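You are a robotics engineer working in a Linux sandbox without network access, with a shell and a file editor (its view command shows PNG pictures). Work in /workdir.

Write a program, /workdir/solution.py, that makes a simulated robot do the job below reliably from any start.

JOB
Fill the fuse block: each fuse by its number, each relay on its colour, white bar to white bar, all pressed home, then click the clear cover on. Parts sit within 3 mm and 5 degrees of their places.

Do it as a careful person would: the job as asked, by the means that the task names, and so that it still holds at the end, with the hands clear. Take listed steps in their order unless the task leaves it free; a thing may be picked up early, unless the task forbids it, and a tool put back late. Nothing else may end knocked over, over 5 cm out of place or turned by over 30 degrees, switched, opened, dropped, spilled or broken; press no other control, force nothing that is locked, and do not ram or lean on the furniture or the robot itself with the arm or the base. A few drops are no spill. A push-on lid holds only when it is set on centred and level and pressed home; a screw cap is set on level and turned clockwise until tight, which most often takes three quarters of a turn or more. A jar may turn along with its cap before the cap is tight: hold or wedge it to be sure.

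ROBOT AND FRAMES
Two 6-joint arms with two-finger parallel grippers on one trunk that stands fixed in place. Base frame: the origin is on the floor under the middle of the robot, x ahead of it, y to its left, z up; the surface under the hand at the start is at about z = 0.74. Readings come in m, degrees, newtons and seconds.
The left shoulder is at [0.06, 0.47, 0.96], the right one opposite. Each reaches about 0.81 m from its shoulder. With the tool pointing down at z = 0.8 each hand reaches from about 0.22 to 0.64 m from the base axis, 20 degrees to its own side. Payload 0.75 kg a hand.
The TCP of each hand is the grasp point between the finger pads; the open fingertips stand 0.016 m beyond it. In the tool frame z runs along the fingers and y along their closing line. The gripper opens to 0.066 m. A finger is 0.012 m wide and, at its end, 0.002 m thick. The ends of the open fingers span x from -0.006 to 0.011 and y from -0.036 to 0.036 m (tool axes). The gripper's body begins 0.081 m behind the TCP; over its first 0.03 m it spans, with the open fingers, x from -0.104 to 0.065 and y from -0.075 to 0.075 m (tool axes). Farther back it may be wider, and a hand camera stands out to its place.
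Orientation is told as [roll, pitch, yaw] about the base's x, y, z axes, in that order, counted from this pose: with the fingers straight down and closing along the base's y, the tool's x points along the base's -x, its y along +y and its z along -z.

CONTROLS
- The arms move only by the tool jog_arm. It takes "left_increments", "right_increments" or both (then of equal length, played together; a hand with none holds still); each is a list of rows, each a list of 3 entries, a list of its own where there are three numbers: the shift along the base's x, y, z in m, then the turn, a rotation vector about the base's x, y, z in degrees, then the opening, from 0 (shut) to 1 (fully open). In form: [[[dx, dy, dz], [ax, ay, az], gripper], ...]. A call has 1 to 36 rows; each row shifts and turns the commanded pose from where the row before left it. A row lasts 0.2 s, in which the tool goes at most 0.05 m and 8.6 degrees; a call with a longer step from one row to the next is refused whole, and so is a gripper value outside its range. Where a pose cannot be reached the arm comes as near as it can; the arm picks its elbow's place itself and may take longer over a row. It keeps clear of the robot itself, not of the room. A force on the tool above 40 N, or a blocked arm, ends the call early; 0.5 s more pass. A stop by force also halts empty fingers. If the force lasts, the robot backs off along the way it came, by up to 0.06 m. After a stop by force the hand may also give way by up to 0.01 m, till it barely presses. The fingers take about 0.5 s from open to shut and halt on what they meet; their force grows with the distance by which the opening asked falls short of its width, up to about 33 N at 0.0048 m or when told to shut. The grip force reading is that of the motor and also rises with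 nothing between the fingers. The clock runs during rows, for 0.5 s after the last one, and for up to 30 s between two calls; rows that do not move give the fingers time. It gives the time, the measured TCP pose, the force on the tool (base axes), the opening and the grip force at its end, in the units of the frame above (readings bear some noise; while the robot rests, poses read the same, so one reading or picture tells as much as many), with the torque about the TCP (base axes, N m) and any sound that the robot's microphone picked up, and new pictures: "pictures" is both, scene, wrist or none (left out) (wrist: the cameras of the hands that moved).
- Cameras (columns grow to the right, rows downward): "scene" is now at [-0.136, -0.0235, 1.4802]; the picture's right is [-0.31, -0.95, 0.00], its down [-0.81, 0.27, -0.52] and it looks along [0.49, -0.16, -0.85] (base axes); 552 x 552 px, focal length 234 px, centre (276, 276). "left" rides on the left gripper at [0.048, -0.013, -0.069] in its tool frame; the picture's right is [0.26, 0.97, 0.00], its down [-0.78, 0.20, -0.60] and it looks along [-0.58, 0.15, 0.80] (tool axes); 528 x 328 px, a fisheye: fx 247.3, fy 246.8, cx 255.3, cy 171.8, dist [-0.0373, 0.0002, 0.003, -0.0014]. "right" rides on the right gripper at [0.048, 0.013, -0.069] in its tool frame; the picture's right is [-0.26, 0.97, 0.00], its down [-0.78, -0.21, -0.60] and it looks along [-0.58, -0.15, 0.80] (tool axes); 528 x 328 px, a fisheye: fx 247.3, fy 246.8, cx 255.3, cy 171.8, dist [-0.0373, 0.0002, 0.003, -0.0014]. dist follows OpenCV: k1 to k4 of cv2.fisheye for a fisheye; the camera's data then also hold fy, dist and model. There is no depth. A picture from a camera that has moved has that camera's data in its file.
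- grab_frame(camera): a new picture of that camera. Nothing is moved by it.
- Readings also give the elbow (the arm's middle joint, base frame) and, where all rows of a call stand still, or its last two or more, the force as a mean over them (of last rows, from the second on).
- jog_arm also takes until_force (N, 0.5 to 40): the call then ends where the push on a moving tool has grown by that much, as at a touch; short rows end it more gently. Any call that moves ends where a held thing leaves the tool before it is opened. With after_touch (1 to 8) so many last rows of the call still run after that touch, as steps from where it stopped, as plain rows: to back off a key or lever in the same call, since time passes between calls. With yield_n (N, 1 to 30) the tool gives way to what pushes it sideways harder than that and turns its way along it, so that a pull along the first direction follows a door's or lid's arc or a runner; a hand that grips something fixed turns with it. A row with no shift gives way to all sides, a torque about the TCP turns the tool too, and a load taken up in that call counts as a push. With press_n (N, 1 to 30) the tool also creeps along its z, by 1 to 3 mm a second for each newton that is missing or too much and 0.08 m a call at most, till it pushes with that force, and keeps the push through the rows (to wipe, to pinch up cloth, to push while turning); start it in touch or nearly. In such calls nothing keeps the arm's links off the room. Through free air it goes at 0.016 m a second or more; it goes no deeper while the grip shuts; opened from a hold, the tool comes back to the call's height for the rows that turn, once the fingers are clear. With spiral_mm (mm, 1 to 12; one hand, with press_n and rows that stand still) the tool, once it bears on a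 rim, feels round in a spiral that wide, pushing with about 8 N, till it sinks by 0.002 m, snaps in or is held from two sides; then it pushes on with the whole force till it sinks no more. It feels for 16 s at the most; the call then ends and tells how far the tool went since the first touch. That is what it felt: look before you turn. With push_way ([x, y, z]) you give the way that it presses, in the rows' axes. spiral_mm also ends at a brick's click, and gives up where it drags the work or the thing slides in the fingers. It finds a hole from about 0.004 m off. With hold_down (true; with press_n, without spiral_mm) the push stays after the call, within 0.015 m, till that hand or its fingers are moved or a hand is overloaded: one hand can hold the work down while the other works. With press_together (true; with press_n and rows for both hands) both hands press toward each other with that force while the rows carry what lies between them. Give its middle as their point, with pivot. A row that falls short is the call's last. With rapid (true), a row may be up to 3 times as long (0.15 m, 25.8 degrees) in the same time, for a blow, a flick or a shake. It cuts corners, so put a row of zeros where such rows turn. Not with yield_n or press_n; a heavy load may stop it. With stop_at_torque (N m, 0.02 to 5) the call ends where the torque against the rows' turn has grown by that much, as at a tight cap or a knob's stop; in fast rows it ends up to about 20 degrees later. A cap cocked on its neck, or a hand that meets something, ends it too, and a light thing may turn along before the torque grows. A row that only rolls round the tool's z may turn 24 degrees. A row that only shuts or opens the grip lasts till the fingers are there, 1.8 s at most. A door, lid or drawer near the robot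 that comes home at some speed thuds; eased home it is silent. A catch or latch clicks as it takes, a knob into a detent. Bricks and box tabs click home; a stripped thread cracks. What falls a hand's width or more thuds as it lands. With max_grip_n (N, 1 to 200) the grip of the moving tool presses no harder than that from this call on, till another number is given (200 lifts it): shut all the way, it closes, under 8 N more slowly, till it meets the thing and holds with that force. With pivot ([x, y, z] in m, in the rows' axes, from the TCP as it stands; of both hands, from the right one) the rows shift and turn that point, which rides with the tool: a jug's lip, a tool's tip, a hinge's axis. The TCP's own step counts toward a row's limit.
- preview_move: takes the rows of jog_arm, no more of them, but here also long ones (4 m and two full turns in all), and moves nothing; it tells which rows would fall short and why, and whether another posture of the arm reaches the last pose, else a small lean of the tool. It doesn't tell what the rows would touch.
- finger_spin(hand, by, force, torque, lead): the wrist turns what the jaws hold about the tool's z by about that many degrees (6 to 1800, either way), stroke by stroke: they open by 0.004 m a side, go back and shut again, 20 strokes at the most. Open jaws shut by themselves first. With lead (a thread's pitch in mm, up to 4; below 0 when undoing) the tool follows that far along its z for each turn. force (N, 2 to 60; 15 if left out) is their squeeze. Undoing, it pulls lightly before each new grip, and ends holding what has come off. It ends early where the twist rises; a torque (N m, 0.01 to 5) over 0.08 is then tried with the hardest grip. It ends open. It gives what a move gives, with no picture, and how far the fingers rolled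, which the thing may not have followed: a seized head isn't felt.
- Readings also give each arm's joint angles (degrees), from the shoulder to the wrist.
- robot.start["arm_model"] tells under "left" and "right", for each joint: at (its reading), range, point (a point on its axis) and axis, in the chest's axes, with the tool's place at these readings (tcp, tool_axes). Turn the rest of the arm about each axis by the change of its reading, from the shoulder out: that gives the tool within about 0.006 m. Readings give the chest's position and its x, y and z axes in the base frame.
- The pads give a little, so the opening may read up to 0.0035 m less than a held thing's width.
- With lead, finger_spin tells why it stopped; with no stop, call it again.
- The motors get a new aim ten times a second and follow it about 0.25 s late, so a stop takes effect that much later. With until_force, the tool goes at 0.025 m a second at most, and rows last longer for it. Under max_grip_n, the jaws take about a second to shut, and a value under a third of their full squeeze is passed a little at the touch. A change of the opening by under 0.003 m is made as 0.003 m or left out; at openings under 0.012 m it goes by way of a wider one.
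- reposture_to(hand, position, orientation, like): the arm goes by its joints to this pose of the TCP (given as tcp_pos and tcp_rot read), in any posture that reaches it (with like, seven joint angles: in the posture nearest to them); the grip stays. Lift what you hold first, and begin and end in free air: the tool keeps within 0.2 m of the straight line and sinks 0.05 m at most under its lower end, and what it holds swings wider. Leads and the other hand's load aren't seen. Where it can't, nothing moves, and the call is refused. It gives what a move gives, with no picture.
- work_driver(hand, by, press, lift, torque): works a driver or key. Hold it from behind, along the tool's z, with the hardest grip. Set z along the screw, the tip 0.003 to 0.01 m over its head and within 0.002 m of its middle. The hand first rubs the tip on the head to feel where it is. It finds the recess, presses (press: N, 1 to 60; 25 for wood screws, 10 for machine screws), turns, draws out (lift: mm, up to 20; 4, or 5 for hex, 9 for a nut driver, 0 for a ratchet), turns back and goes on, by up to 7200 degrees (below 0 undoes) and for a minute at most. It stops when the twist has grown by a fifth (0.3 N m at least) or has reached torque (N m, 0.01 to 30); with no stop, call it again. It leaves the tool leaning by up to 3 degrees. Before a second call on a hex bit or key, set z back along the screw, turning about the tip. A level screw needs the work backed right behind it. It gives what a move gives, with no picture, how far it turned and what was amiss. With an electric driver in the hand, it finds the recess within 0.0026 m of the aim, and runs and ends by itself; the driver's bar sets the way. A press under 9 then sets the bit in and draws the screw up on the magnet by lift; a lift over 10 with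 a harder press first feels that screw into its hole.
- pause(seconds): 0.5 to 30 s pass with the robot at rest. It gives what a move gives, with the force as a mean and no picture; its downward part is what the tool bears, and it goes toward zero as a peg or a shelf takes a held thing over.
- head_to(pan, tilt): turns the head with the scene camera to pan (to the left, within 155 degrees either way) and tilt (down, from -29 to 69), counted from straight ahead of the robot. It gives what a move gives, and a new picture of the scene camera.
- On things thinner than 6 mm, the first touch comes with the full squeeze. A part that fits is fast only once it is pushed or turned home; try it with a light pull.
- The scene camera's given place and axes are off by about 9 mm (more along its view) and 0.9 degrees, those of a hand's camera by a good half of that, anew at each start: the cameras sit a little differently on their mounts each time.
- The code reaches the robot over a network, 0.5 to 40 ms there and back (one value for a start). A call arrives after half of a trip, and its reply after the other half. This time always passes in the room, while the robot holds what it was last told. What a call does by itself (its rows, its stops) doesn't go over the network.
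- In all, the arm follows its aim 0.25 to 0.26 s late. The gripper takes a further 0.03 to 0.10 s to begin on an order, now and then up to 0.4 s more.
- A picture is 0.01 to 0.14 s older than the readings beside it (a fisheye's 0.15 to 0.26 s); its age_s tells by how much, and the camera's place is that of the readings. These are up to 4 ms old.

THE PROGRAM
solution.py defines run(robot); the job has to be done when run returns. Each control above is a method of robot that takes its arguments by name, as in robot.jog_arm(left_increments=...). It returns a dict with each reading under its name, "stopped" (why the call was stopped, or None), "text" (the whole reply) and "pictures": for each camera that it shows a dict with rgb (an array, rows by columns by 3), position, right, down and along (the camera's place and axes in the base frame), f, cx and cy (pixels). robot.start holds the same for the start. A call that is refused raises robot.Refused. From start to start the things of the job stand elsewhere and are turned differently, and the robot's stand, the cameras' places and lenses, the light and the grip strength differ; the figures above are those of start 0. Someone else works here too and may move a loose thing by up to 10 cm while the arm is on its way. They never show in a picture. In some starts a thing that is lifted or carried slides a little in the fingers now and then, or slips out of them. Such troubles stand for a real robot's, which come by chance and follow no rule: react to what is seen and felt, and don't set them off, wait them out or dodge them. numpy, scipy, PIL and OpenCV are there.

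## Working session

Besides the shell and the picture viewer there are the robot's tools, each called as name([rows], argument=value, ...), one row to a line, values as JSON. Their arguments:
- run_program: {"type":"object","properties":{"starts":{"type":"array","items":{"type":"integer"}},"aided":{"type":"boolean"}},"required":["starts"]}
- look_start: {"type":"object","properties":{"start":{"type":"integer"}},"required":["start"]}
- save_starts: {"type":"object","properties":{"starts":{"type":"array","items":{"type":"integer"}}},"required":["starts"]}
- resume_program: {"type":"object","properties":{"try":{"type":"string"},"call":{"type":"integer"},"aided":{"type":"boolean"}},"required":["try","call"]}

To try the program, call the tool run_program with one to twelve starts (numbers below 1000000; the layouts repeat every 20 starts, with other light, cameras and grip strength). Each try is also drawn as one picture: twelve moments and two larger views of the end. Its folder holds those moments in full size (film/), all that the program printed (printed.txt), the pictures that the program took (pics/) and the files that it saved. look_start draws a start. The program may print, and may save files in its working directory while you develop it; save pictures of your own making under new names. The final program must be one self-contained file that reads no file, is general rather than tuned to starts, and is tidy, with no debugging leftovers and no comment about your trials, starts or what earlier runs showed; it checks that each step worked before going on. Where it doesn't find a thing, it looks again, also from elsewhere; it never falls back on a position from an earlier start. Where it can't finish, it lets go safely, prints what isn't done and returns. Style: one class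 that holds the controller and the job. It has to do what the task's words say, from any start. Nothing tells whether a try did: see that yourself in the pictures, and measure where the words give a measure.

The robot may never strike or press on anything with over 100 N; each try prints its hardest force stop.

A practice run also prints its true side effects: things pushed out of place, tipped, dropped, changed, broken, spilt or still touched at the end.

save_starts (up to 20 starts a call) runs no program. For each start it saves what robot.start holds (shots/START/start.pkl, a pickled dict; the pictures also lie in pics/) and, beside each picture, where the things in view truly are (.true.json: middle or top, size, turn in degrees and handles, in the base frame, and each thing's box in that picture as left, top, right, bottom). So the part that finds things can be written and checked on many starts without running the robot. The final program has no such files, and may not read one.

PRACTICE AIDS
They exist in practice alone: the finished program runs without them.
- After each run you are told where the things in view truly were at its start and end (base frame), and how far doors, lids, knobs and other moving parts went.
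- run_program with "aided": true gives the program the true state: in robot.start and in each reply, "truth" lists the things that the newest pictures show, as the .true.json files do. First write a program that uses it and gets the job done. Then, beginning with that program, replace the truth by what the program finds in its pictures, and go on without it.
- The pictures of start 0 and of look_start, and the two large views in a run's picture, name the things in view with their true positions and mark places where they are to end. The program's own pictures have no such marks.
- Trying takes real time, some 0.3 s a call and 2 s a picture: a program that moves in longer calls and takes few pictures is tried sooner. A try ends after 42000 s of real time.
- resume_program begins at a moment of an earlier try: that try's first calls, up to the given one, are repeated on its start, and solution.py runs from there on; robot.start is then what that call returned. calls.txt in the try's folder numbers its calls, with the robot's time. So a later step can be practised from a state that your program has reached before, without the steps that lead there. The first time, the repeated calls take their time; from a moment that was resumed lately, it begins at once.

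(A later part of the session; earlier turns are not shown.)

```bash
cd /workdir && sed -n 1,330p src/6_job.py
```

```text
    def inspect(self, part):
        """Finds a part anew in close views from several sides of its last known place."""
        centre, back, views = part.pose[:3, 3], inverse(self.place['board']), []
        hand = min(SIDE, key=lambda h: length(shoulder(h) - centre))
        (x, y, _), home = carry(back, centre) / MM, back[:3, :3] @ (shoulder(hand) - centre)
        for sides in ((-100, 0, 100), (160, 50, -50)):
            views += self.sweep({hand: [(x, y, np.arctan2(home[1], home[0]) / DEG + side, 28, 165) for side in sides]})
            self.find_parts(views, [part], centre)
            if part.pose is not None and part.lead > .1 and length(part.pose[:3, 3] - centre) < .04:
                return
        if part.pose is None:
            part.decoys.append(centre)
            raise RuntimeError(f'the {part.name} is not where it was')

    def follow_block(self, views, sideways, least):
        """Corrects the block's place from views of it, if it has moved by no more than some millimetres."""
        self.loosen('block', sideways, .1, .7 * sideways)
        if self.calibrate(views, ['block'], (6, 4, 3, 2, 2))['block'] < least:
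            self.surveyed = False
            raise RuntimeError('the fuse block is not where it was')

    def passable(self, usual):
        """The least score for a match in the pictures; after setbacks a poorer one than usual has to do."""
        return usual * .94 ** self.setbacks

    def on_board(self, T):
        return carry(inverse(self.place['board']), T[:3, 3])

    # ------------------------------------------------------------------------------------------------------- planning

    def obstacles(self, part, centre):
        """What a hand may meet near a point; the fingertips may come right down to the board and the table."""
        return [b for b in moved(shift(-2 * MM * Z), self.floor()) + self.solids(part) if gap(centre, [b]) < .13]

    def strain(self, hand, T, width, obstacles, back=0):
        """How awkward a tool pose near things is; infinite where the hand does not fit or reach.

        The way up from there has to be free as well, once the hand has drawn back by some length.
        """
        points = carry(T, hand_points(width))
        room, body = gap(points, obstacles), len(GRIPPER_BODY)
        room = min(room[:-body].min(), room[-body:].min() - 5 * MM)
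        if room < 1.2 * MM or self.under_basin(points - back * T[:3, 2]):
            return np.inf
        poses = T, T @ LAST_LOOK, shift(HOVER * Z - back * T[:3, 2]) @ T
        leeway = min(self.leeway(hand, at, hand_points(width)) for at in poses)
        if leeway < 4 * DEG:
            return np.inf
        return (max(0, 3 - room / MM) + (leeway < 12 * DEG) + angle(-T[:3, 2], Z) / DEG / 25
                + max(0, -gap(points, moved(self.place['board'], [BEYOND])).min()) / .012)

    def grasps(self, part, hand, at, choices):
        """Those of some grasps that a hand can take on a part at a pose, with their openings and costs."""
        found, obstacles = [], self.obstacles(part, at[:3, 3])
        for grasp in choices:
            if -at[2, :3] @ grasp.tool[:3, 2] > np.cos(MOST_LEAN) and not (grasp.roll and at[2, 2] > .98):
                T = at @ grasp.tool
                again = sum(h == hand and length(untwist(inverse(T) @ F) * [50, 50, 50, 1, 1, 1]) < .5
                            for h, F in part.failed)
                for spare, cost in ((.013, 0),) if grasp.roll else ((.015, 0), (.009, .8), (.005, 2.8)):
                    cost += grasp.cost + 4 * again + self.strain(hand, T, grasp.size + spare, obstacles)
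                    if cost < np.inf:
                        found.append(Record(**{**vars(grasp), 'cost': cost}, hand=hand, opening=grasp.size + spare))
        return found

    def resting_places(self, part):
        """Free, flat places where the part could lie on its x face, best first."""
        board, shape, found = self.place['board'], SHAPE[part.kind], []
        ground, others = [TABLE, BOARD] + RACKS, moved(inverse(board), self.solids(part)[len(RACKS):])
        spots = lattice(range(-490, -100, 15), (-48, -24, -1, 24, 48), [0]).reshape(-1, 1, 3) * MM
        for yaw in range(0, 360, 30):
            R = spin(Z * yaw * DEG) @ spin(Y * 90 * DEG)
            body = CORNERS * shape.half
            under = spots + np.vstack([body, shape.pin_edges.at, body + CORNERS * 5 * MM, body + CORNERS * .018]) @ R.T
            level = np.max([np.where((np.abs(under - b.pose[:3, 3]) < b.half)[..., :2].all(-1),
                                     b.pose[2, 3] + b.half[2], -1) for b in ground], 0)
            under[..., 2] = level[:, :1] + shape.half[0]
            for spot, heights, room in zip(spots[:, 0], level, gap(under[:, :-8], others).min(1)):
                flat = np.ptp(heights[:8]) < MM and heights[:-8].max() < heights[0] + MM
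                if flat and room > .008 and (heights[0] < .01 or spot[1] < 0):
                    T = board @ pose(R, spot + (heights[0] + shape.half[0]) * Z)
                    cost = 2 * (np.ptp(heights) > MM) + max(0, .035 - room) / .008
                    cost += length((spot + .41 * X) * [4, 16, 0])
                    cost += sum(4 * (length(T[:3, 3] - p) < .035) for p in self.bad_places)
                    found.append(Record(pose=T, cost=cost))
        return sorted(found, key=lambda place: place.cost)

    def plan_laying(self, part, hand, hold, places, anyhow=False):
        """The cost, the tool's pose and the part's pose at rest, for laying it where the left hand can take it."""
        best, shape = (np.inf, None, None), SHAPE[part.kind]
        opening = np.ptp(carry(hold, shape.points)[:, 1]) + .009
        for turn, fall in topples(part.kind, hold, anyhow):
            lean = angle((hold @ turn)[:3, 0], Z) - fall
            for place in places:
                if place.cost + (fall / 8 + lean / 25) / DEG + .3 >= best[0]:
                    break
                flat = place.pose @ inverse(turn)
                T = flat @ inverse(hold)
                T = pose(spin(unit(np.cross(T[:3, 2], -Z)) * fall), flat[:3, 3]) @ shift(-flat[:3, 3]) @ T
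                if joints(hand, T) is None:
                    continue
                lowest = min(carry(T @ hold, shape.points)[:, 2].min(),
                             carry(T, finger_points(opening, [0]))[..., 2].min() + MM)
                T = shift(Z * (flat[2, 3] - shape.half[0] - lowest + .5 * MM)) @ T
                cost = place.cost + fall / 8 / DEG + self.strain(hand, T, opening, self.obstacles(part, flat[:3, 3]))
                if cost < best[0] and (anyhow or any(g.cost < 7 for g in self.grasps(
                        part, 'left', place.pose, DIRECT_GRASPS[part.kind, 'left']))):
                    best = cost, T, flat
        return best

    def plan(self, part):
        """The best grasp on a part: one that leads on to its socket, or else one to lay it down anew."""
        options = [g for hand in SIDE for g in self.grasps(part, hand, part.pose, DIRECT_GRASPS[part.kind, hand])]
        if min((g.cost for g in options), default=np.inf) > 8:
            places = self.resting_places(part)
            for hand in SIDE:
                ways = []
                for grasp in self.grasps(part, hand, part.pose, [g for g in GRASPS[part.kind] if g.serves != hand]):
                    hold = between_pads(inverse(grasp.tool), SHAPE[part.kind].points)
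                    ways += [(grasp.cost + fall / 8 / DEG, hold, grasp) for _, fall in topples(part.kind, hold)]
                for least, hold, grasp in sorted(ways, key=lambda way: way[0])[:16]:
                    if all(least + 5.5 < g.cost for g in options):
                        cost = grasp.cost + 5 + self.plan_laying(part, hand, hold, places)[0]
                        options.append(Record(**{**vars(grasp), 'cost': cost}))
        return min((g for g in options if g.cost < np.inf), key=lambda g: g.cost + 2 * (g.hand == 'left'), default=None)

    def touches(self, part, top, obstacles):
        """Ways to pinch a part as it lies, or to rest the fingertips on its top, best first."""
        found, centre = [], part.pose[:3, 3]
        for yaw, lean in lattice(range(0, 360, 20), (-48, -40, -30, 0, 30, 40, 48)).reshape(-1, 2):
            R = spin(Z * yaw * DEG) @ spin(Y * lean * DEG) @ DOWN
            closing = R[:, 1] @ part.pose[:3, :3]
            span = SHAPE[part.kind].points @ closing
            pinch = centre + R[:, 1] * (span.min() + span.max()) / 2, np.ptp(span) + .012, 1 - np.abs(closing).max()
            rest = top + R[:, 0] * np.sign(R[2, 0].round(2)) * 5 * MM, DRAG_WIDTH, .7 - .3 * (len(part.failed) % 3)
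            for hand, (tip, opening, risk) in product(SIDE, (pinch, rest)):
                T = pose(R, tip - R @ TIP)
                found.append(Record(hand=hand, tool=T, opening=opening,
                                    cost=15 * risk + self.strain(hand, T, opening, obstacles, DRAG_HOVER)))
        return sorted(found, key=lambda touch: touch.cost)

    def plan_drag(self, part):
        """A touch on a part and a way along which it comes to more room or off a prop; or None."""
        shape, centre = SHAPE[part.kind], part.pose[:3, 3]
        obstacles, outline = self.obstacles(part, centre), carry(part.pose, np.vstack([shape.edges.at, shape.points]))
        k, best = (np.abs(part.pose[2, :3]) / shape.half).argmax(), (np.inf, None)
        top, slope = centre + Z * shape.half[k] / abs(part.pose[2, k]), part.pose[:3, k] * np.sign(part.pose[2, k])
        touches = self.touches(part, top, obstacles)[:10]
        for yaw, far in lattice(range(0, 360, 15), (.04, .065)).reshape(-1, 2):
            way = self.place['board'][:3, :3] @ spin(Z * yaw * DEG) @ X * far
            room = min(gap(outline + t * way, obstacles).min() for t in (.15, .3, .5, .75, 1))
            if room < min(gap(outline, obstacles).min(), 0) - MM or gap(centre + way, self.floor()) > .03:
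                continue
            ease = min((g.cost for hand in SIDE
                        for g in self.grasps(part, hand, shift(way) @ part.pose, GRASPS[part.kind][::5])), default=20)
            for touch in touches:
                cost = touch.cost + ease - room / MM + 20 * far - 40 * slope @ unit(way)
                cost += self.strain(touch.hand, shift(way) @ touch.tool, touch.opening, obstacles, DRAG_HOVER)
                if cost < best[0]:
                    best = cost, (touch, way)
        return best[1]

    # ------------------------------------------------------------------------------------------------------- handling

    def take(self, hand, T, size, bite):
        """Brings the open fingers from a little way back to a pose and shuts them on a thing of some size."""
        opening, near = OPEN * self.grip[hand], T @ shift(-(bite + 4 * MM) * Z)
        self.glide(hand, T @ shift(-HOVER * Z))
        self.glide(hand, near)
        self.settle(hand, near, 1.2 * MM)
        trouble = 'the fingers met something on their way'
        if self.feed(hand, T, T[:3, 2]) < 4 * MM:
            self.fingers(hand, 0)
            if self.grips(hand, size):
                return
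            trouble = 'the fingers did not shut on the right thing'
            self.fingers(hand, opening)
        self.glide(hand, T @ shift(-HOVER * Z))
        raise RuntimeError(trouble)

    def grips(self, hand, size):
        return -3.7 * MM < self.width(hand) - size < 1.5 * MM

    def note_hold(self, hand, part, size, direct, views):
        """Notes how a hand holds a part that it has just seen in some views."""
        shape = SHAPE[part.kind]
        self.held[hand] = Record(part=part, name=part.name, size=size, spare=SPARE, points=shape.points,
                                 boxes=shape.boxes, direct=direct, tries=0,
                                 hold=between_pads(inverse(self.tool(hand)) @ part.pose, shape.points),
                                 bars=bar_evidence(views, part.pose) + [.15, 0, 0, 0])

    def check_grip(self, hand):
        held = self.held[hand]
        if held and not self.grips(hand, held.size):
            self.held[hand], self.surveyed = None, self.surveyed and not held.part
            raise RuntimeError(f'the {held.name} has slipped from the {hand} hand')

    def check_hold(self, hand, bar=False):
        """Looks where the part lies between the fingers now, and if asked where its bar is; gives the view."""
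        held, view = self.held[hand], self.look(hand)
        self.check_grip(hand)
        tool = view.eye @ inverse(self.mount[hand])
        T, score = refit([view], held.part, tool @ held.hold, tool[:3, 1], (1.2, .3, .3, .5), [])
        if score > .48:
            held.hold = inverse(tool) @ T
        held.bars += bar * bar_evidence([view], tool @ held.hold)
        return view

    def drag(self, part, touch, way):
        """Pinches a part, or rests the fingertips on it, and draws it a little way over the ground."""
        hand, T, pinch = touch.hand, touch.tool, touch.opening > DRAG_WIDTH
        near = T @ shift(-.025 * Z) if pinch else shift(4 * MM * Z) @ T
        self.park(OTHER[hand])
        self.grip[hand] = touch.opening / OPEN
        self.travel(hand, T @ shift(-DRAG_HOVER * Z))
        try:
            self.glide(hand, near)
            self.settle(hand, near, 1.2 * MM)
            if pinch:
                self.feed(hand, T, T[:3, 2])
                self.fingers(hand, 0)
                self.feed(hand, shift(way + MM * Z) @ T, unit(way))
            else:
                for far in (0, *np.arange(0, length(way) + 8 * MM, 7 * MM)):
                    self.bear(hand, shift(unit(way) * far) @ T, 6)
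                    if length((unit(way) * far + (T - self.tool(hand))[:3, 3])[:2]) > .017:
                        break
        finally:
            part.pose = shift((self.tool(hand) - T)[:3, 3] * [1, 1, 0]) @ part.pose
            self.fingers(hand, touch.opening)
            self.glide(hand, self.tool(hand) @ shift(-DRAG_HOVER * Z))

    def lift(self, hand):
        """Lifts what the fingers have just shut on; a part that is wedged in a rack is wiggled out."""
        start = self.tool(hand)
        for _ in range(5):
            if self.feed(hand, shift(Z * (self.tool(hand)[2, 3] - start[2, 3] + .013)) @ start, Z) < 4 * MM:
                return self.glide(hand, shift(HOVER * Z) @ start, step=6 * MM)
            self.surveyed = self.held[hand].direct = False
            self.bear(hand, start, -20, WIGGLE)
        self.bear(hand, start, 0)
        self.release(hand)
        raise RuntimeError('the part is stuck')

    def pick(self, part, grasp):
        hand, T = grasp.hand, part.pose @ grasp.tool
        self.park(OTHER[hand])
        self.grip[hand] = grasp.opening / OPEN
        part.failed.append((hand, T))
        self.travel(hand, T @ LAST_LOOK)
        views = [self.look(hand)]
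        seen, score = refit(views, part, part.pose, Z, (2, .3, .5, 3), self.solids(part))
        if score < self.passable(.3):
            raise RuntimeError(f'the {part.name} is not where it was')
        part.pose = seen
        self.take(hand, seen @ grasp.tool, grasp.size, grasp.bite)
        self.note_hold(hand, part, grasp.size, grasp.serves == hand, views)
        self.lift(hand)
        part.pose, part.inserted, part.checked = None, False, False
        self.check_hold(hand, bar=True)
        part.failed.pop()

    def release(self, hand):
        """Opens the fingers a little, draws them back and feels whether the thing has stayed behind."""
        held = self.held[hand]
        self.fingers(hand, held.size + held.spare)
        self.held[hand] = None
        self.glide(hand, self.tool(hand) @ shift(-HOVER * Z), step=6 * MM)
        self.fingers(hand, 0)
        if self.grips(hand, held.size):
            self.held[hand], held.spare = held, held.spare + .01
            raise RuntimeError(f'the {held.name} has stayed in the {hand} hand')

    def put_down(self, hand, T):
        self.glide(hand, shift(8 * MM * Z) @ T)
        self.settle(hand, shift(8 * MM * Z) @ T, 2 * MM)
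        self.feed(hand, T, -Z)
        self.release(hand)

    def lay(self, hand):
        """Lays the part in a hand flat at a free place, if may be where the left hand can take it from the side."""
        held, part = self.held[hand], self.held[hand].part
        self.park(OTHER[hand])
        places = self.resting_places(part)
        for look in (True, False):
            _, T, flat = self.plan_laying(part, hand, held.hold, places)
            if T is None:
                _, T, flat = self.plan_laying(part, hand, held.hold, places, anyhow=True)
            if T is None:
                raise RuntimeError(f'there is no place to lay the {part.name} down')
            self.bad_places.append(flat[:3, 3])
            self.travel(hand, shift(.035 * Z) @ T)
            self.bad_places.pop()
            if look:
                before = held.hold
                self.check_hold(hand)
                if length(untwist(inverse(before) @ held.hold) * [1, 1, 1, .025, .025, .025]) < 2 * MM:
                    break
        self.bad_places.append(flat[:3, 3])
        if self.feed(hand, shift(8 * MM * Z) @ T, -Z) > 4 * MM:
            self.surveyed = False
            raise RuntimeError(f'something lies where the {part.name} was to be laid down')
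        part.pose = flat
        self.put_down(hand, T)
        self.bad_places.pop()

    def hand_over(self):
        """The right hand takes the part from the top while the left holds it from the side."""
        held, part = self.held['left'], self.held['left'].part
        half = SHAPE[part.kind].half
        self.check_hold('left', bar=True)
        turn = max(QUARTER_TURNS, key=lambda t: (held.hold @ t)[2, 0])
        meeting = MEETING @ inverse(turn)
        self.travel('left', meeting @ inverse(held.hold))
        self.check_hold('left')
        part.pose = self.tool('left') @ held.hold
        grasp, size = turn @ FROM_THE_TOP, 2 * half @ np.abs(turn[:3, 0])
        self.grip['right'] = (size + .013) / OPEN
        try:
            self.travel('right', part.pose @ grasp @ shift(-2 * HOVER * Z))
            views = []
            for aside in ((.045, 0), (-.015, -.035), (-.008, 0)):
                self.glide('right', part.pose @ grasp @ shift([*aside, -HOVER]))
                views.append(self.look('right'))
            part.pose, score = refit(views, part, part.pose, meeting[:3, :3] @ turn[:3, 1], (3, 3, .7, 1), [], True)
            if score < self.passable(.35):
                raise RuntimeError(f'the right hand does not see the {part.name}')
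            self.take('right', part.pose @ grasp, size, half[2])
            self.note_hold('right', part, size, True, views)
            self.fingers('left', held.size + .016)
```

```bash
cd /workdir && sed -n 331,621p src/6_job.py; cat src/7_end.py; cat runs/047_start269/pics/150_right.json; cat runs/047_start269/pics/133_right.json
```

```text
            self.held['left'] = None
        finally:
            part.pose = None
            self.glide('right', self.tool('right') @ shift(-1.5 * HOVER * Z))
        self.park('left')

    def bear(self, hand, home, force, swings=()):
        """Presses straight down over a pose, through the joints' give, while the wrist goes through some swings.

        Gives the tool's height over that pose, and whether something clicked.
        """
        T = shift(Z * (self.tool(hand)[2, 3] - home[2, 3])) @ home
        q = self.solve(hand, T)
        screws, way = chain(hand, q)[1], (self.solve(hand, shift(-np.copysign(.01, force) * Z) @ T) - q) / (.1 * DEG)
        q = q - self.offset[hand] - force * (screws[:3] + np.cross(screws[3:].T, T[:3, 3]).T)[2] / JOINT_STIFFNESS
        self.send(hand, [self.lead(hand, q + swing, way) for swing in [0, *swings, 0]], still=1)
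        heard = ' '.join(line for line in self.reply['text'].split('\n') if 'heard' in line)
        return self.tool(hand)[2, 3] - home[2, 3], 'snap' in heard or 'click' in heard

    def feel_in(self, hand, home, depth):
        """Sets the held thing on the rim of its place, some depth above home, and feels round till it sinks in.

        Gives whether it went in, and whether it has clicked already. A thing that has slid down in the fingers touches
        early and may be in although the hand is still high; only its click tells that.
        """
        T = shift(Z * (depth + 3 * MM)) @ home
        early = self.feed(hand, T, -Z)
        if early < 1.5 * MM:
            self.settle(hand, T, .8 * MM)
            self.glide(hand, shift(Z * (depth - MM)) @ home, step=1.5 * MM)
        if early < .01:
            presses = [(6, ()), (11, ())] + [p for size in (3.5, 5, 6.5) for p in ((6, size * SPIRAL), (11, ()))]
            for force, swings in presses + [(22, ()), (32, ())]:
                height, clicked = self.bear(hand, home, force, swings)
                if clicked or height < depth - 4.5 * MM and force < 20:
                    return True, clicked
        self.glide(hand, shift(Z * (depth + .04)) @ home, step=6 * MM)
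        return False, False

    def press_home(self, hand, home, clicked, enough):
        """Presses ever harder till the held thing clicks, then lets it go; gives whether it is home, and its height.

        A thing that may have clicked before is also home if it is right down under a push that is firm enough.
        """
        for force in PUSHES:
            if not clicked:
                height, clicked = self.bear(hand, home, force)
                if height < -6 * MM and not clicked:
                    self.surveyed = False
                    raise RuntimeError('there is no socket under the hand')
                clicked = clicked or force >= enough and height < 1.5 * MM
        height, _ = self.bear(hand, home, 20)
        self.bear(hand, home, 0)
        self.release(hand)
        return clicked, 0 if clicked else np.clip(height, 0, 7 * MM)

    def placing(self, held, at):
        """The right tool's pose with the held thing at a pose; all but a relay go there either way round."""
        turns = [QUARTER_TURNS[held.bars.argmax()]] if held.part and held.part.kind == 'relay' else QUARTER_TURNS[::2]
        return min((at @ inverse(held.hold @ turn) for turn in turns), key=lambda T: abs(self.solve('right', T)[5]))

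    def seat(self, held):
        return self.placing(held, self.socket(held.part) if held.part else self.place['block'] @ shift(COVER_SEAT * Z))

    def seat_part(self, hand, home, clicked=False, enough=np.inf):
        part = self.held[hand].part
        part.pose, part.inserted = None, True
        part.seated, height = self.press_home(hand, home, clicked, enough)
        part.pose = shift(height * Z) @ self.socket(part)
        if not part.seated:
            part.failed.append((None, None))
            raise RuntimeError(f'the {part.name} did not click home')

    def in_socket(self, part):
        off = inverse(self.socket(part)) @ part.pose
        return length(off[:2, 3]) < 3 * MM and off[2, 3] < 8 * MM and off[2, 2] > .98

    def press_again(self, part):
        """Takes hold of a part in its socket, which shows that it is there, and presses it home once more."""
        hand, raised = 'right', shift(Z * max(0, part.pose[2, 3] - self.socket(part)[2, 3]))
        at, part.pose = raised @ self.socket(part), None
        grasp = min(self.grasps(part, hand, at, DIRECT_GRASPS[part.kind, hand]), key=lambda g: g.cost)
        self.park(OTHER[hand])
        self.grip[hand] = grasp.opening / OPEN
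        self.travel(hand, at @ grasp.tool @ shift(-HOVER * Z))
        views = [self.look(hand)]
        self.take(hand, at @ grasp.tool, grasp.size, grasp.bite)
        part.pose = at
        self.note_hold(hand, part, grasp.size, True, views)
        self.seat_part(hand, inverse(raised) @ self.tool(hand), enough=PUSHES[-3 if part.checked else -1])

    def insert(self):
        """Feels the part in the right hand into its socket and presses it home."""
        hand, held = 'right', self.held['right']
        part, pins = held.part, SHAPE[held.part.kind].pin_length
        self.park('left')
        self.travel(hand, shift(Z * (pins + .04)) @ self.seat(held))
        self.follow_block([self.check_hold(hand)], .7, .18)
        self.glide(hand, shift(Z * (pins + .01)) @ self.seat(held))
        self.follow_block([self.check_hold(hand)], .5, 0)
        entered, clicked = self.feel_in(hand, self.seat(held), pins)
        if not entered:
            held.bars[held.bars.argmax()] -= .4
            raise RuntimeError(f'the {part.name} did not find its socket')
        self.seat_part(hand, self.seat(held), clicked)

    def check_seats(self):
        """Looks whether every part sits level and right down in its socket."""
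        views = self.sweep({'right': BLOCK_LOOKS}, self.on_board(self.place['block']))
        self.follow_block(views, 1, .2)
        for part in self.parts:
            if not part.checked:
                T, score = refit(views, part, self.socket(part), Z, (1, 3, 2, 2), self.solids(part)[len(RACKS):])
                off = untwist(inverse(self.socket(part)) @ T)
                part.seated = score > .4 and length(off[:3]) < 2.2 * MM and length(off[3:]) < 4 * DEG
                part.pose, part.checked = self.socket(part), True
                if not part.seated:
                    print(f'The pictures leave a doubt about the {part.name}; it is checked by touch.')

    def fit_cover(self, views, poses, axis, spreads, reaches):
        """The best of some poses of the cover once they are fitted to its edges, and its score."""
        R, p, edges = np.array(poses)[:, :3, :3], np.array(poses)[:, :3, 3], by_edges(COVER_EDGES, None, self.solids())
        R, p, score = fit(views, R, p, stiffness(axis @ R, *spreads), reaches, edges)
        return pose(R[score.argmax()], p[score.argmax()]), score.max()

    def find_cover(self):
        """Looks for the cover on the board beside the block, then on the block and further afield."""
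        views, best, least = [], None, self.passable(.42)
        for x, y in ((.22, 0), self.on_board(self.place['block'])[:2], (.12, 0), (.24, .12), (-.12, 0)):
            views += self.sweep({'right': COVER_LOOKS}, np.array([x, y, COVER_HEIGHT]))
            about = self.place['board'] @ shift([x, y, .066])
            poses = views and scan_cover(*edge_cloud(views, about, (.19, .13, .06), self.solids()))
            if poses:
                T, score = self.fit_cover(views, poses, Z, (6, 5, 5, 3), (6, 5, 4, 3, 2, 2))
                if score > least:
                    best, least = T, score
            if least > .5:
                break
        if best is None:
            raise RuntimeError('the cover is not found')
        return best

    def take_cover(self, hand):
        cover, size = self.find_cover(), 2 * COVER[1].half[1]
        grasps = [gripping(-Z, side * Y, 3 * MM * Z) for side in (-1, 1)]
        grasp = min(grasps, key=lambda g: min(self.strain(hand, cover @ g, size + .02, []), 9)
                    + abs(self.solve(hand, cover @ g)[5]))
        self.grip[hand] = (size + .02) / OPEN
        self.travel(hand, cover @ grasp @ LAST_LOOK)
        cover, score = self.fit_cover([self.look(hand)], [cover], Z, (1.5, .2, .1, 1), (5, 4, 3, 2, 2))
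        if score < self.passable(.32):
            raise RuntimeError('the cover is not where it was')
        if not self.cover_away:
            self.cover_stand = inverse(self.place['board']) @ cover
        self.take(hand, cover @ grasp, size, .013)
        points, self.cover_away = carry(COVER[0].pose, CORNERS * COVER[0].half), True
        self.held[hand] = Record(part=None, name='cover', size=size, spare=SPARE, points=points, boxes=COVER,
                                 hold=between_pads(inverse(self.tool(hand)) @ cover, points))
        return self.held[hand]

    def close_cover(self):
        """Takes the cover by its handle, lines it up with the block, carries it over and clicks it on."""
        hand = 'right'
        held = self.take_cover(hand)
        off = untwist(inverse(self.seat(held)) @ self.tool(hand))
        again, clicked = length(off[:2]) < 4 * MM and abs(off[2]) < 8 * MM and length(off[3:]) < 8 * DEG, False
        if not again:
            over = self.lift_to_safety(hand, self.seat(held))
            self.travel(hand, pose(over[:3, :3], [*self.tool(hand)[:2, 3], over[2, 3]]))
            self.check_grip(hand)
            self.glide(hand, over, step=.02)
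            self.check_grip(hand)
            self.glide(hand, shift(.05 * Z) @ self.seat(held))
            view = self.look(hand)
            self.check_grip(hand)
            tool = view.eye @ inverse(self.mount[hand])
            T, score = self.fit_cover([view], [tool @ held.hold], tool[:3, 1], (1.5, .3, .3, 3), (8, 6, 4, 3, 2))
            if score > .42:
                held.hold = inverse(tool) @ T
            entered, clicked = self.feel_in(hand, self.seat(held), .014)
            if not entered:
                self.surveyed = False
                raise RuntimeError('the cover did not go over the block')
        if not self.press_home(hand, self.seat(held), clicked, PUSHES[-1] if again else np.inf)[0]:
            raise RuntimeError('the cover did not click home')
        home = self.place['block'] @ shift(COVER_SEAT * Z)
        views = self.sweep({hand: COVER_LOOKS}, self.on_board(home))
        T, score = self.fit_cover(views, [home], Z, (1.5, 1.5, .7, .7), (6, 5, 4, 3, 2, 2))
        off = untwist(inverse(home) @ T)
        self.covered = again or score > .35 and length(off[:3]) < 4 * MM and length(off[3:]) < 3 * DEG
        if not self.covered:
            raise RuntimeError('the cover does not look seated')

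    def put_away(self, hand):
        """Lays down the part in a hand, or puts the cover back where it stood."""
        if self.held[hand].part:
            self.lay(hand)
        else:
            T = self.placing(self.held[hand], self.place['board'] @ self.cover_stand)
            self.travel(hand, shift(.02 * Z) @ T)
            self.check_grip(hand)
            self.put_down(hand, T)
            self.cover_away = False

    # --------------------------------------------------------------------------------------------------------- the job

    def go_on_with(self, hand):
        """Takes what a hand holds one stage nearer to its socket."""
        held = self.held[hand]
        held.tries += 1
        if held.tries > 3:
            held.part.failed.append((None, None))
        if not held.direct or held.tries > 3:
            self.lay(hand)
        elif hand == 'left':
            self.hand_over()
        else:
            self.insert()

    def fetch(self, part):
        if (part.failed or part.pose[2, 2] < .999) and not self.in_socket(part):
            self.inspect(part)
        if self.in_socket(part):
            return self.press_again(part)
        grasp = self.plan(part)
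        drag = (grasp is None or grasp.cost > 9 and len(part.failed) % 3 == 2) and self.plan_drag(part)
        if grasp and not drag:
            return self.pick(part, grasp)
        part.failed.append((None, None))
        if not drag:
            raise RuntimeError(f'the {part.name} cannot be grasped as it lies')
        self.drag(part, *drag)

    def step(self):
        """Does what comes next."""
        for hand in SIDE:
            self.check_grip(hand)
        hand = next((hand for hand in SIDE if self.held[hand]), None)
        left = sorted((part for part in self.parts if not part.seated), key=lambda part: len(part.failed) // 2)
        known = [part for part in left if part.pose is not None]
        if hand and not self.held[hand].part:
            self.put_away(hand)
        elif not self.surveyed:
            self.survey()
        elif hand:
            self.go_on_with(hand)
        elif known:
            self.fetch(known[0])
        elif left:
            self.surveyed = False
            raise RuntimeError('not found: ' + ', '.join(part.name for part in left))
        elif not all(part.checked for part in self.parts):
            self.check_seats()
        else:
            self.close_cover()

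    def recover(self):
        """Lifts both hands clear and makes their aims known again."""
        for hand in SIDE:
            rise = self.lift_to_safety(hand, self.tool(hand))[2, 3] - self.tool(hand)[2, 3]
            if rise > 0:
                with suppress(RuntimeError):
                    self.send(hand, [shift(Z * (rise + .005)) @ self.aim[hand]])
            self.reposture(hand, self.told(hand))

    def attempt(self, action, *arguments):
        """Runs an action, and frees the arms if it fails; gives whether it worked."""
        try:
            action(*arguments)
            return True
        except (RuntimeError, ValueError, self.robot.Refused) as trouble:
            print(f'Setback: {trouble}.')
            self.setbacks += 1
            if action != self.recover:
                self.attempt(self.recover)
            return False

    def run(self):
        for hand in SIDE:
            self.attempt(self.reposture, hand, PARKED[hand])
        for _ in range(MOST_STEPS):
            if self.covered or self.setbacks >= MOST_SETBACKS:
                break
            self.attempt(self.step)
        for hand in SIDE:
            for action in (self.put_away, self.put_away, self.release):
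                if self.held[hand]:
                    self.attempt(action, hand)
            self.attempt(self.park, hand)
        undone = [part.name for part in self.parts if not part.seated] if self.parts else ['fuses and relays']
        print('The block is filled and covered.' if self.covered else 'Not in place: ' + ', '.join(undone + ['cover']))


def run(robot):
    FuseBlockJob(robot).run()
{"position": [0.2146, 0.0401, 0.9163], "right": [0.248, 0.9688, 0.0034], "down": [0.7786, -0.2015, 0.5943], "along": [0.5764, -0.1448, -0.8043], "f": 247.3, "cx": 255.3, "cy": 171.8, "fy": 246.8, "dist": [-0.0373, 0.0002, 0.003, -0.0014], "model": "fisheye", "age_s": 0.209}{"position": [0.239, -0.1035, 0.9005], "right": [0.2409, 0.9706, -0.0012], "down": [0.7787, -0.1926, 0.5972], "along": [0.5793, -0.1449, -0.8022], "f": 247.3, "cx": 255.3, "cy": 171.8, "fy": 246.8, "dist": [-0.0373, 0.0002, 0.003, -0.0014], "model": "fisheye", "age_s": 0.197}
```

```bash
cd /workdir && cat > probe.py <<'E'
def run(robot):
    s=robot.start
    print('\n'.join(l for l in s['text'].split('\n') if not l.startswith(('left_','chest','head')))[:900])
    r=robot.grab_frame(camera='right'); r=robot.grab_frame(camera='scene')
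    for t in r.get('truth',[]):
        if any(k in t['name'] for k in ('fifty','board','block')): print(t['name'],t.get('centre',t.get('middle')),t.get('yaw'),t.get('tilt'))
E
cp probe.py solution.py
```

```text
(no output)
```

resume_program(try="047_start269", call=132, aided=true)

```text
start 269: the program ran to its end; ended at 225 s after 2 calls; force stops 1, the hardest at 802 N; side effects: sponge tipped; fb cover on the floor; splice was pushed out of place; sponge was pushed out of place; fb fuse is still touched; picture: runs/048_start269/film.png
truly, at the start (base frame, m): fuse block middle [0.296, -0.159, 0.769], turned -90.0 degrees; blue cube relay middle [0.378, 0.135, 0.766], turned -25.0 degrees; grey cube relay middle [0.385, -0.016, 0.766], turned -10.0 degrees; green cube relay middle [0.36, 0.203, 0.754], turned -158.0 degrees; brown cube relay middle [0.381, 0.045, 0.766], turned -112.0 degrees; thirty amp fuse middle [0.325, 0.28, 0.744], turned 8.0 degrees; twenty amp fuse middle [0.246, 0.06, 0.771], turned -90.0 degrees; fifty amp fuse middle [0.246, 0.029, 0.771], turned -90.0 degrees; sixty amp fuse middle [0.247, 0.153, 0.771], turned -90.0 degrees; twenty amp fuse middle [0.246, -0.002, 0.771], turned -90.0 degrees; forty amp fuse middle [0.246, 0.091, 0.771], turned -90.0 degrees; clear fuse cover middle [0.29, -0.396, 0.784], turned -90.0 degrees; blue work board middle [0.292, -0.159, 0.753], turned -90.0 degrees; sponge middle [0.465, 0.09, 0.756]; lithium cell middle [0.452, -0.15, 0.749], turned -78.0 degrees; multimeter knob middle [0.491, -0.25, 0.776], turned to 0.0 degrees (shut 0.0, open 120.0)
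truly, at the end (base frame, m): fuse block middle [0.281, -0.403, 0.77], turned -99.0 degrees; blue cube relay middle [0.406, 0.322, 0.758], turned 177.0 degrees; grey cube relay middle [0.442, 0.292, 0.754], turned 171.0 degrees; green cube relay middle [0.286, 0.64, 0.758], turned -77.0 degrees; brown cube relay middle [0.482, 0.325, 0.754], turned -13.0 degrees; thirty amp fuse middle [0.278, -0.327, 0.791], turned 81.0 degrees; twenty amp fuse middle [0.273, -0.357, 0.79], turned 81.0 degrees; fifty amp fuse middle [0.304, -0.144, 0.781], turned -87.0 degrees; sixty amp fuse middle [-0.086, -0.367, 0.851], turned -133.0 degrees; twenty amp fuse middle [0.241, -0.241, 0.744], turned 103.0 degrees; forty amp fuse middle [0.175, -0.006, 0.744], turned -163.0 degrees; clear fuse cover middle [0.394, -0.978, 0.599], turned -9.0 degrees; lithium cell middle [0.452, -0.15, 0.749], turned -78.0 degrees; blue work board middle [0.365, -0.313, 0.768], turned -87.0 degrees; sponge middle [0.526, -0.06, 0.763]; memory stick middle [0.477, 0.536, 0.775], turned -88.0 degrees
truly, parts that move: multimeter knob turns from 0 (shut) to 120 (open) degrees: 0 at the start, 0 to 0 on the way, 0 at the end
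time: 225.0
right_tcp_pos: [0.2361, -0.0281, 0.846]
right_tcp_rot: [-13.5, 1.4, -1.8]
right_contact_force: [3.8, 10.7, -1.0]
right_mean force: [-42.28, -83.13, 133.46]
right_moment: [-0.01, 0.11, 0.07]
right_grip_width: 0.056
right_gripper_force: 1.3
right_joint angles: [69.5, 40.9, 0.0, 70.1, -2.9, 82.3, 71.9]
right_elbow: [0.145, -0.244, 1.148]
right joints allow a turn about the tool's z of: [100.0, -240.0]
heard: thud, thud, thud
stops so far: 1, the hardest at 802 N
stopped in row 1 (right hand): the force on the tool passed its limit at 802 N (the readings are from after the stop); the commanded pose is now the measured one
fuse block [0.281, -0.403, 0.77] -99.0 10
fifty amp fuse [0.304, -0.144, 0.781] -87.0 10
blue work board [0.365, -0.313, 0.768] -87.0 9
```

resume_program(try="047_start269", call=131, aided=true)

```text
start 269: the program ran to its end; ended at 224 s after 2 calls; force stops 0; side effects: none; picture: runs/049_start269/film.png
truly, at the start (base frame, m): fuse block middle [0.296, -0.159, 0.769], turned -90.0 degrees; blue cube relay middle [0.378, 0.135, 0.766], turned -25.0 degrees; grey cube relay middle [0.385, -0.016, 0.766], turned -10.0 degrees; green cube relay middle [0.36, 0.203, 0.754], turned -158.0 degrees; brown cube relay middle [0.381, 0.045, 0.766], turned -112.0 degrees; thirty amp fuse middle [0.325, 0.28, 0.744], turned 8.0 degrees; twenty amp fuse middle [0.246, 0.06, 0.771], turned -90.0 degrees; fifty amp fuse middle [0.246, 0.029, 0.771], turned -90.0 degrees; sixty amp fuse middle [0.247, 0.153, 0.771], turned -90.0 degrees; twenty amp fuse middle [0.246, -0.002, 0.771], turned -90.0 degrees; forty amp fuse middle [0.246, 0.091, 0.771], turned -90.0 degrees; clear fuse cover middle [0.29, -0.396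, 0.784], turned -90.0 degrees; blue work board middle [0.292, -0.159, 0.753], turned -90.0 degrees; sponge middle [0.465, 0.09, 0.756]; lithium cell middle [0.452, -0.15, 0.749], turned -78.0 degrees; multimeter knob middle [0.491, -0.25, 0.776], turned to 0.0 degrees (shut 0.0, open 120.0)
truly, at the end (base frame, m): fuse block middle [0.296, -0.159, 0.769], turned -90.0 degrees; blue cube relay middle [0.378, 0.135, 0.766], turned -32.0 degrees; grey cube relay middle [0.385, -0.016, 0.766], turned -10.0 degrees; green cube relay middle [0.36, 0.203, 0.754], turned -158.0 degrees; brown cube relay middle [0.381, 0.045, 0.766], turned -113.0 degrees; thirty amp fuse middle [0.285, -0.084, 0.791], turned 90.0 degrees; twenty amp fuse middle [0.284, -0.114, 0.791], turned 90.0 degrees; fifty amp fuse middle [0.246, 0.029, 0.771], turned -90.0 degrees; sixty amp fuse middle [0.247, 0.153, 0.771], turned -90.0 degrees; twenty amp fuse middle [0.246, -0.002, 0.771], turned -90.0 degrees; forty amp fuse middle [0.246, 0.091, 0.771], turned -90.0 degrees; clear fuse cover middle [0.29, -0.396, 0.784], turned -90.0 degrees; blue work board middle [0.292, -0.159, 0.753], turned -90.0 degrees; sponge middle [0.465, 0.09, 0.756]; spliced wire with shrink sleeve middle [0.472, -0.025, 0.743], turned -76.0 degrees; lithium cell middle [0.452, -0.15, 0.749], turned -78.0 degrees
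truly, parts that move: multimeter knob turns from 0 (shut) to 120 (open) degrees: 0 at the start, 0 to 0 on the way, 0 at the end
time: 224.3
right_tcp_pos: [0.2486, 0.0294, 0.7932]
right_tcp_rot: [0.2, 0.0, 0.5]
right_contact_force: [0.5, 2.1, 2.9]
right_moment: [-0.16, 0.0, 0.06]
right_grip_width: 0.0231
right_gripper_force: 0.0
right_joint angles: [69.3, 47.4, 0.0, 67.5, 0.1, 64.9, 68.6]
right_elbow: [0.152, -0.226, 1.1189]
right joints allow a turn about the tool's z of: [100.0, -240.0]
fuse block [0.296, -0.159, 0.769] -90.0 0
fifty amp fuse [0.246, 0.029, 0.771] -90.0 0
blue work board [0.292, -0.159, 0.753] -90.0 0
```

resume_program(try="047_start269", call=130, aided=true)

```text
start 269: the program ran to its end; ended at 224 s after 2 calls; force stops 0; side effects: none; picture: runs/050_start269/film.png
truly, at the start (base frame, m): fuse block middle [0.296, -0.159, 0.769], turned -90.0 degrees; blue cube relay middle [0.378, 0.135, 0.766], turned -25.0 degrees; grey cube relay middle [0.385, -0.016, 0.766], turned -10.0 degrees; green cube relay middle [0.36, 0.203, 0.754], turned -158.0 degrees; brown cube relay middle [0.381, 0.045, 0.766], turned -112.0 degrees; thirty amp fuse middle [0.325, 0.28, 0.744], turned 8.0 degrees; twenty amp fuse middle [0.246, 0.06, 0.771], turned -90.0 degrees; fifty amp fuse middle [0.246, 0.029, 0.771], turned -90.0 degrees; sixty amp fuse middle [0.247, 0.153, 0.771], turned -90.0 degrees; twenty amp fuse middle [0.246, -0.002, 0.771], turned -90.0 degrees; forty amp fuse middle [0.246, 0.091, 0.771], turned -90.0 degrees; clear fuse cover middle [0.29, -0.396, 0.784], turned -90.0 degrees; blue work board middle [0.292, -0.159, 0.753], turned -90.0 degrees; sponge middle [0.465, 0.09, 0.756]; lithium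 cell middle [0.452, -0.15, 0.749], turned -78.0 degrees; multimeter knob middle [0.491, -0.25, 0.776], turned to 0.0 degrees (shut 0.0, open 120.0)
truly, at the end (base frame, m): fuse block middle [0.296, -0.159, 0.769], turned -90.0 degrees; blue cube relay middle [0.378, 0.135, 0.766], turned -32.0 degrees; grey cube relay middle [0.385, -0.016, 0.766], turned -10.0 degrees; green cube relay middle [0.36, 0.203, 0.754], turned -158.0 degrees; brown cube relay middle [0.381, 0.045, 0.766], turned -113.0 degrees; thirty amp fuse middle [0.285, -0.084, 0.791], turned 90.0 degrees; twenty amp fuse middle [0.284, -0.114, 0.791], turned 90.0 degrees; fifty amp fuse middle [0.246, 0.029, 0.771], turned -90.0 degrees; sixty amp fuse middle [0.247, 0.153, 0.771], turned -90.0 degrees; twenty amp fuse middle [0.246, -0.002, 0.771], turned -90.0 degrees; forty amp fuse middle [0.246, 0.091, 0.771], turned -90.0 degrees; clear fuse cover middle [0.29, -0.396, 0.784], turned -90.0 degrees; blue work board middle [0.292, -0.159, 0.753], turned -90.0 degrees; sponge middle [0.465, 0.09, 0.756]; spliced wire with shrink sleeve middle [0.472, -0.025, 0.743], turned -76.0 degrees; lithium cell middle [0.452, -0.15, 0.749], turned -78.0 degrees
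truly, parts that move: multimeter knob turns from 0 (shut) to 120 (open) degrees: 0 at the start, 0 to 0 on the way, 0 at the end
time: 223.6
right_tcp_pos: [0.2487, 0.0306, 0.7977]
right_tcp_rot: [0.2, 0.0, 0.6]
right_contact_force: [0.7, 1.9, 2.9]
right_moment: [-0.15, 0.0, 0.11]
right_grip_width: 0.0231
right_gripper_force: 0.0
right_joint angles: [69.3, 47.2, 0.0, 67.0, 0.1, 65.6, 68.6]
right_elbow: [0.152, -0.226, 1.1199]
right joints allow a turn about the tool's z of: [100.0, -240.0]
fuse block [0.296, -0.159, 0.769] -90.0 0
fifty amp fuse [0.246, 0.029, 0.771] -90.0 0
blue work board [0.292, -0.159, 0.753] -90.0 0
```

```bash
cd /workdir && cat > probe.py <<'E'
def show(r):
    print('\n'.join(l for l in r['text'].split('\n') if l.startswith(('time','right_tcp','right_con','right_mean','right_grip','heard','stop')))[:700])
def run(robot):
    robot.grab_frame(camera='right')
    r=robot.jog_arm(right_increments=[[[0,0,0],[0,0,0],0.]],pictures='none'); show(r)
    robot.grab_frame(camera='right')
E
cp probe.py solution.py
```

```text
(no output)
```

resume_program(try="047_start269", call=131)

```text
start 269: the program ran to its end; ended at 225 s after 3 calls; force stops 0; side effects: fb fuse is still touched; picture: runs/051_start269/film.png
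truly, at the start (base frame, m): fuse block middle [0.296, -0.159, 0.769], turned -90.0 degrees; blue cube relay middle [0.378, 0.135, 0.766], turned -25.0 degrees; grey cube relay middle [0.385, -0.016, 0.766], turned -10.0 degrees; green cube relay middle [0.36, 0.203, 0.754], turned -158.0 degrees; brown cube relay middle [0.381, 0.045, 0.766], turned -112.0 degrees; thirty amp fuse middle [0.325, 0.28, 0.744], turned 8.0 degrees; twenty amp fuse middle [0.246, 0.06, 0.771], turned -90.0 degrees; fifty amp fuse middle [0.246, 0.029, 0.771], turned -90.0 degrees; sixty amp fuse middle [0.247, 0.153, 0.771], turned -90.0 degrees; twenty amp fuse middle [0.246, -0.002, 0.771], turned -90.0 degrees; forty amp fuse middle [0.246, 0.091, 0.771], turned -90.0 degrees; clear fuse cover middle [0.29, -0.396, 0.784], turned -90.0 degrees; blue work board middle [0.292, -0.159, 0.753], turned -90.0 degrees; sponge middle [0.465, 0.09, 0.756]; lithium cell middle [0.452, -0.15, 0.749], turned -78.0 degrees; multimeter knob middle [0.491, -0.25, 0.776], turned to 0.0 degrees (shut 0.0, open 120.0)
truly, at the end (base frame, m): fuse block middle [0.296, -0.159, 0.769], turned -90.0 degrees; blue cube relay middle [0.378, 0.135, 0.766], turned -34.0 degrees; grey cube relay middle [0.385, -0.016, 0.766], turned -10.0 degrees; green cube relay middle [0.36, 0.203, 0.754], turned -158.0 degrees; twenty amp fuse middle [0.284, -0.114, 0.791], turned 90.0 degrees; fifty amp fuse middle [0.246, 0.028, 0.771], turned -91.0 degrees; sixty amp fuse middle [0.247, 0.153, 0.771], turned -90.0 degrees; twenty amp fuse middle [0.246, -0.002, 0.771], turned -90.0 degrees; forty amp fuse middle [0.246, 0.091, 0.771], turned -90.0 degrees; clear fuse cover middle [0.29, -0.396, 0.784], turned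 -90.0 degrees; blue work board middle [0.292, -0.159, 0.753], turned -90.0 degrees; sponge middle [0.465, 0.09, 0.756]; spliced wire with shrink sleeve middle [0.472, -0.025, 0.743], turned -76.0 degrees; lithium cell middle [0.452, -0.15, 0.749], turned -78.0 degrees; lithium cell middle [0.505, -0.118, 0.749], turned 8.0 degrees; memory stick middle [0.465, 0.518, 0.775], turned -90.0 degrees
truly, parts that move: multimeter knob turns from 0 (shut) to 120 (open) degrees: 0 at the start, 0 to 0 on the way, 0 at the end
time: 225.2
right_tcp_pos: [0.2482, 0.0293, 0.7917]
right_tcp_rot: [0.1, 0.1, 0.5]
right_contact_force: [-2.9, -8.3, 3.9]
right_mean force: [-2.42, -4.67, 3.01]
right_grip_width: 0.0073
right_gripper_force: 32.7
```

```bash
cd /workdir && cat > probe.py <<'E'
import numpy as np
def run(robot):
    rng=np.random.default_rng(0); at=np.zeros(3); W=[];F=[]
    for k in range(150):
        r=robot.jog_arm(right_increments=[[[0,0,0],[0,0,0],0.]],pictures='none')
        W.append(r['right_grip_width']); F.append(np.linalg.norm(r['right_contact_force']))
        if r['stopped'] or 'heard' in r['text']: print(k,r['stopped'],[l for l in r['text'].split('\n') if 'heard' in l],W[-1])
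        if r['stopped']: break
        to=rng.normal(0,.0004,3)
        r=robot.jog_arm(right_increments=[[[0,0,0],[0,0,0],.35],[(to-at).tolist(),[0,0,0],.35]],pictures='none'); at=to
        if r['stopped']: print('open',k,r['stopped']); break
    print(len(W),np.percentile(W,[0,50,100]),np.percentile(F,[0,50,100]),r['right_tcp_pos'])
E
cp probe.py solution.py
```

```text
(no output)
```

resume_program(try="047_start269", call=131)

```text
start 269: the program ran to its end; ended at 572 s after 300 calls; force stops 0; side effects: none; picture: runs/052_start269/film.png
truly, at the start (base frame, m): fuse block middle [0.296, -0.159, 0.769], turned -90.0 degrees; blue cube relay middle [0.378, 0.135, 0.766], turned -25.0 degrees; grey cube relay middle [0.385, -0.016, 0.766], turned -10.0 degrees; green cube relay middle [0.36, 0.203, 0.754], turned -158.0 degrees; brown cube relay middle [0.381, 0.045, 0.766], turned -112.0 degrees; thirty amp fuse middle [0.325, 0.28, 0.744], turned 8.0 degrees; twenty amp fuse middle [0.246, 0.06, 0.771], turned -90.0 degrees; fifty amp fuse middle [0.246, 0.029, 0.771], turned -90.0 degrees; sixty amp fuse middle [0.247, 0.153, 0.771], turned -90.0 degrees; twenty amp fuse middle [0.246, -0.002, 0.771], turned -90.0 degrees; forty amp fuse middle [0.246, 0.091, 0.771], turned -90.0 degrees; clear fuse cover middle [0.29, -0.396, 0.784], turned -90.0 degrees; blue work board middle [0.292, -0.159, 0.753], turned -90.0 degrees; sponge middle [0.465, 0.09, 0.756]; lithium cell middle [0.452, -0.15, 0.749], turned -78.0 degrees; multimeter knob middle [0.491, -0.25, 0.776], turned to 0.0 degrees (shut 0.0, open 120.0)
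truly, at the end (base frame, m): fuse block middle [0.296, -0.163, 0.769], turned -90.0 degrees; blue cube relay middle [0.376, 0.132, 0.766], turned -31.0 degrees; grey cube relay middle [0.384, -0.019, 0.766], turned -10.0 degrees; green cube relay middle [0.36, 0.203, 0.754], turned -158.0 degrees; brown cube relay middle [0.38, 0.041, 0.766], turned -113.0 degrees; fifty amp fuse middle [0.245, 0.025, 0.771], turned -91.0 degrees; sixty amp fuse middle [0.245, 0.149, 0.771], turned -90.0 degrees; twenty amp fuse middle [0.245, -0.006, 0.771], turned -90.0 degrees; forty amp fuse middle [0.245, 0.087, 0.771], turned -90.0 degrees; clear fuse cover middle [0.29, -0.4, 0.784], turned -90.0 degrees; blue work board middle [0.292, -0.163, 0.753], turned -90.0 degrees; sponge middle [0.465, 0.09, 0.756]; spliced wire with shrink sleeve middle [0.472, -0.025, 0.743], turned -76.0 degrees; lithium cell middle [0.452, -0.15, 0.749], turned -78.0 degrees; lithium cell middle [0.505, -0.118, 0.749], turned 8.0 degrees; memory stick middle [0.465, 0.518, 0.775], turned -90.0 degrees
truly, parts that move: multimeter knob turns from 0 (shut) to 120 (open) degrees: 0 at the start, 0 to 0 on the way, 0 at the end
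150 [0.0066 0.0066 0.0073] [ 0.37416574  6.3301131  13.26989073] [0.2487, 0.0269, 0.7875]
```

```bash
cd /workdir && cat > probe.py <<'E'
def run(robot):
    r=robot.jog_arm(right_increments=[[[0,0,0],[0,0,0],0.]],pictures='none')
    print(robot.start['time'],r['time'],r['stopped'],r['right_grip_width'],r['right_contact_force'])
E
cp probe.py solution.py; ls runs/048_start269 runs/048_start269/film; cat runs/048_start269/calls.txt | tail -3
```

```text
runs/048_start269:
calls.txt
film
film.png
pics
printed.txt
solution.py

runs/048_start269/film:
00_0s.png
01_22s.png
02_40s.png
03_60s.png
04_75s.png
05_99s.png
06_111s.png
07_136s.png
08_155s.png
09_182s.png
10_207s.png
11_225s.png
132 225.0 s jog_arm
133 225.0 s grab_frame
134 225.1 s grab_frame
```

resume_program(try="047_start269", call=131)

```text
start 269: the program ran to its end; ended at 225 s after 1 calls; force stops 1, the hardest at 802 N; side effects: sponge tipped; fb cover on the floor; splice was pushed out of place; sponge was pushed out of place; fb fuse is still touched; picture: runs/053_start269/film.png
truly, at the start (base frame, m): fuse block middle [0.296, -0.159, 0.769], turned -90.0 degrees; blue cube relay middle [0.378, 0.135, 0.766], turned -25.0 degrees; grey cube relay middle [0.385, -0.016, 0.766], turned -10.0 degrees; green cube relay middle [0.36, 0.203, 0.754], turned -158.0 degrees; brown cube relay middle [0.381, 0.045, 0.766], turned -112.0 degrees; thirty amp fuse middle [0.325, 0.28, 0.744], turned 8.0 degrees; twenty amp fuse middle [0.246, 0.06, 0.771], turned -90.0 degrees; fifty amp fuse middle [0.246, 0.029, 0.771], turned -90.0 degrees; sixty amp fuse middle [0.247, 0.153, 0.771], turned -90.0 degrees; twenty amp fuse middle [0.246, -0.002, 0.771], turned -90.0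 degrees; forty amp fuse middle [0.246, 0.091, 0.771], turned -90.0 degrees; clear fuse cover middle [0.29, -0.396, 0.784], turned -90.0 degrees; blue work board middle [0.292, -0.159, 0.753], turned -90.0 degrees; sponge middle [0.465, 0.09, 0.756]; lithium cell middle [0.452, -0.15, 0.749], turned -78.0 degrees; multimeter knob middle [0.491, -0.25, 0.776], turned to 0.0 degrees (shut 0.0, open 120.0)
truly, at the end (base frame, m): fuse block middle [0.281, -0.403, 0.77], turned -99.0 degrees; blue cube relay middle [0.406, 0.322, 0.758], turned 177.0 degrees; grey cube relay middle [0.442, 0.292, 0.754], turned 21.0 degrees; green cube relay middle [0.286, 0.64, 0.758], turned -77.0 degrees; brown cube relay middle [0.482, 0.325, 0.754], turned -13.0 degrees; thirty amp fuse middle [0.278, -0.327, 0.791], turned 81.0 degrees; twenty amp fuse middle [0.273, -0.357, 0.79], turned 81.0 degrees; fifty amp fuse middle [0.304, -0.144, 0.781], turned -87.0 degrees; sixty amp fuse middle [-0.081, -0.363, 0.846], turned -127.0 degrees; twenty amp fuse middle [0.241, -0.241, 0.744], turned 103.0 degrees; forty amp fuse middle [0.175, -0.006, 0.744], turned -163.0 degrees; clear fuse cover middle [0.389, -0.954, 0.642], turned -13.0 degrees; lithium cell middle [0.452, -0.15, 0.749], turned -78.0 degrees; lithium cell middle [0.505, -0.118, 0.749], turned 8.0 degrees; blue work board middle [0.365, -0.313, 0.768], turned -87.0 degrees; sponge middle [0.526, -0.059, 0.764]
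truly, parts that move: multimeter knob turns from 0 (shut) to 120 (open) degrees: 0 at the start, 0 to 0 on the way, 0 at the end
224.3 225.0 stopped in row 1 (right hand): the force on the tool passed its limit at 802 N (the readings are from after the stop); the commanded pose is now the measured one 0.056 [3.6, 11.1, -1.7]
```

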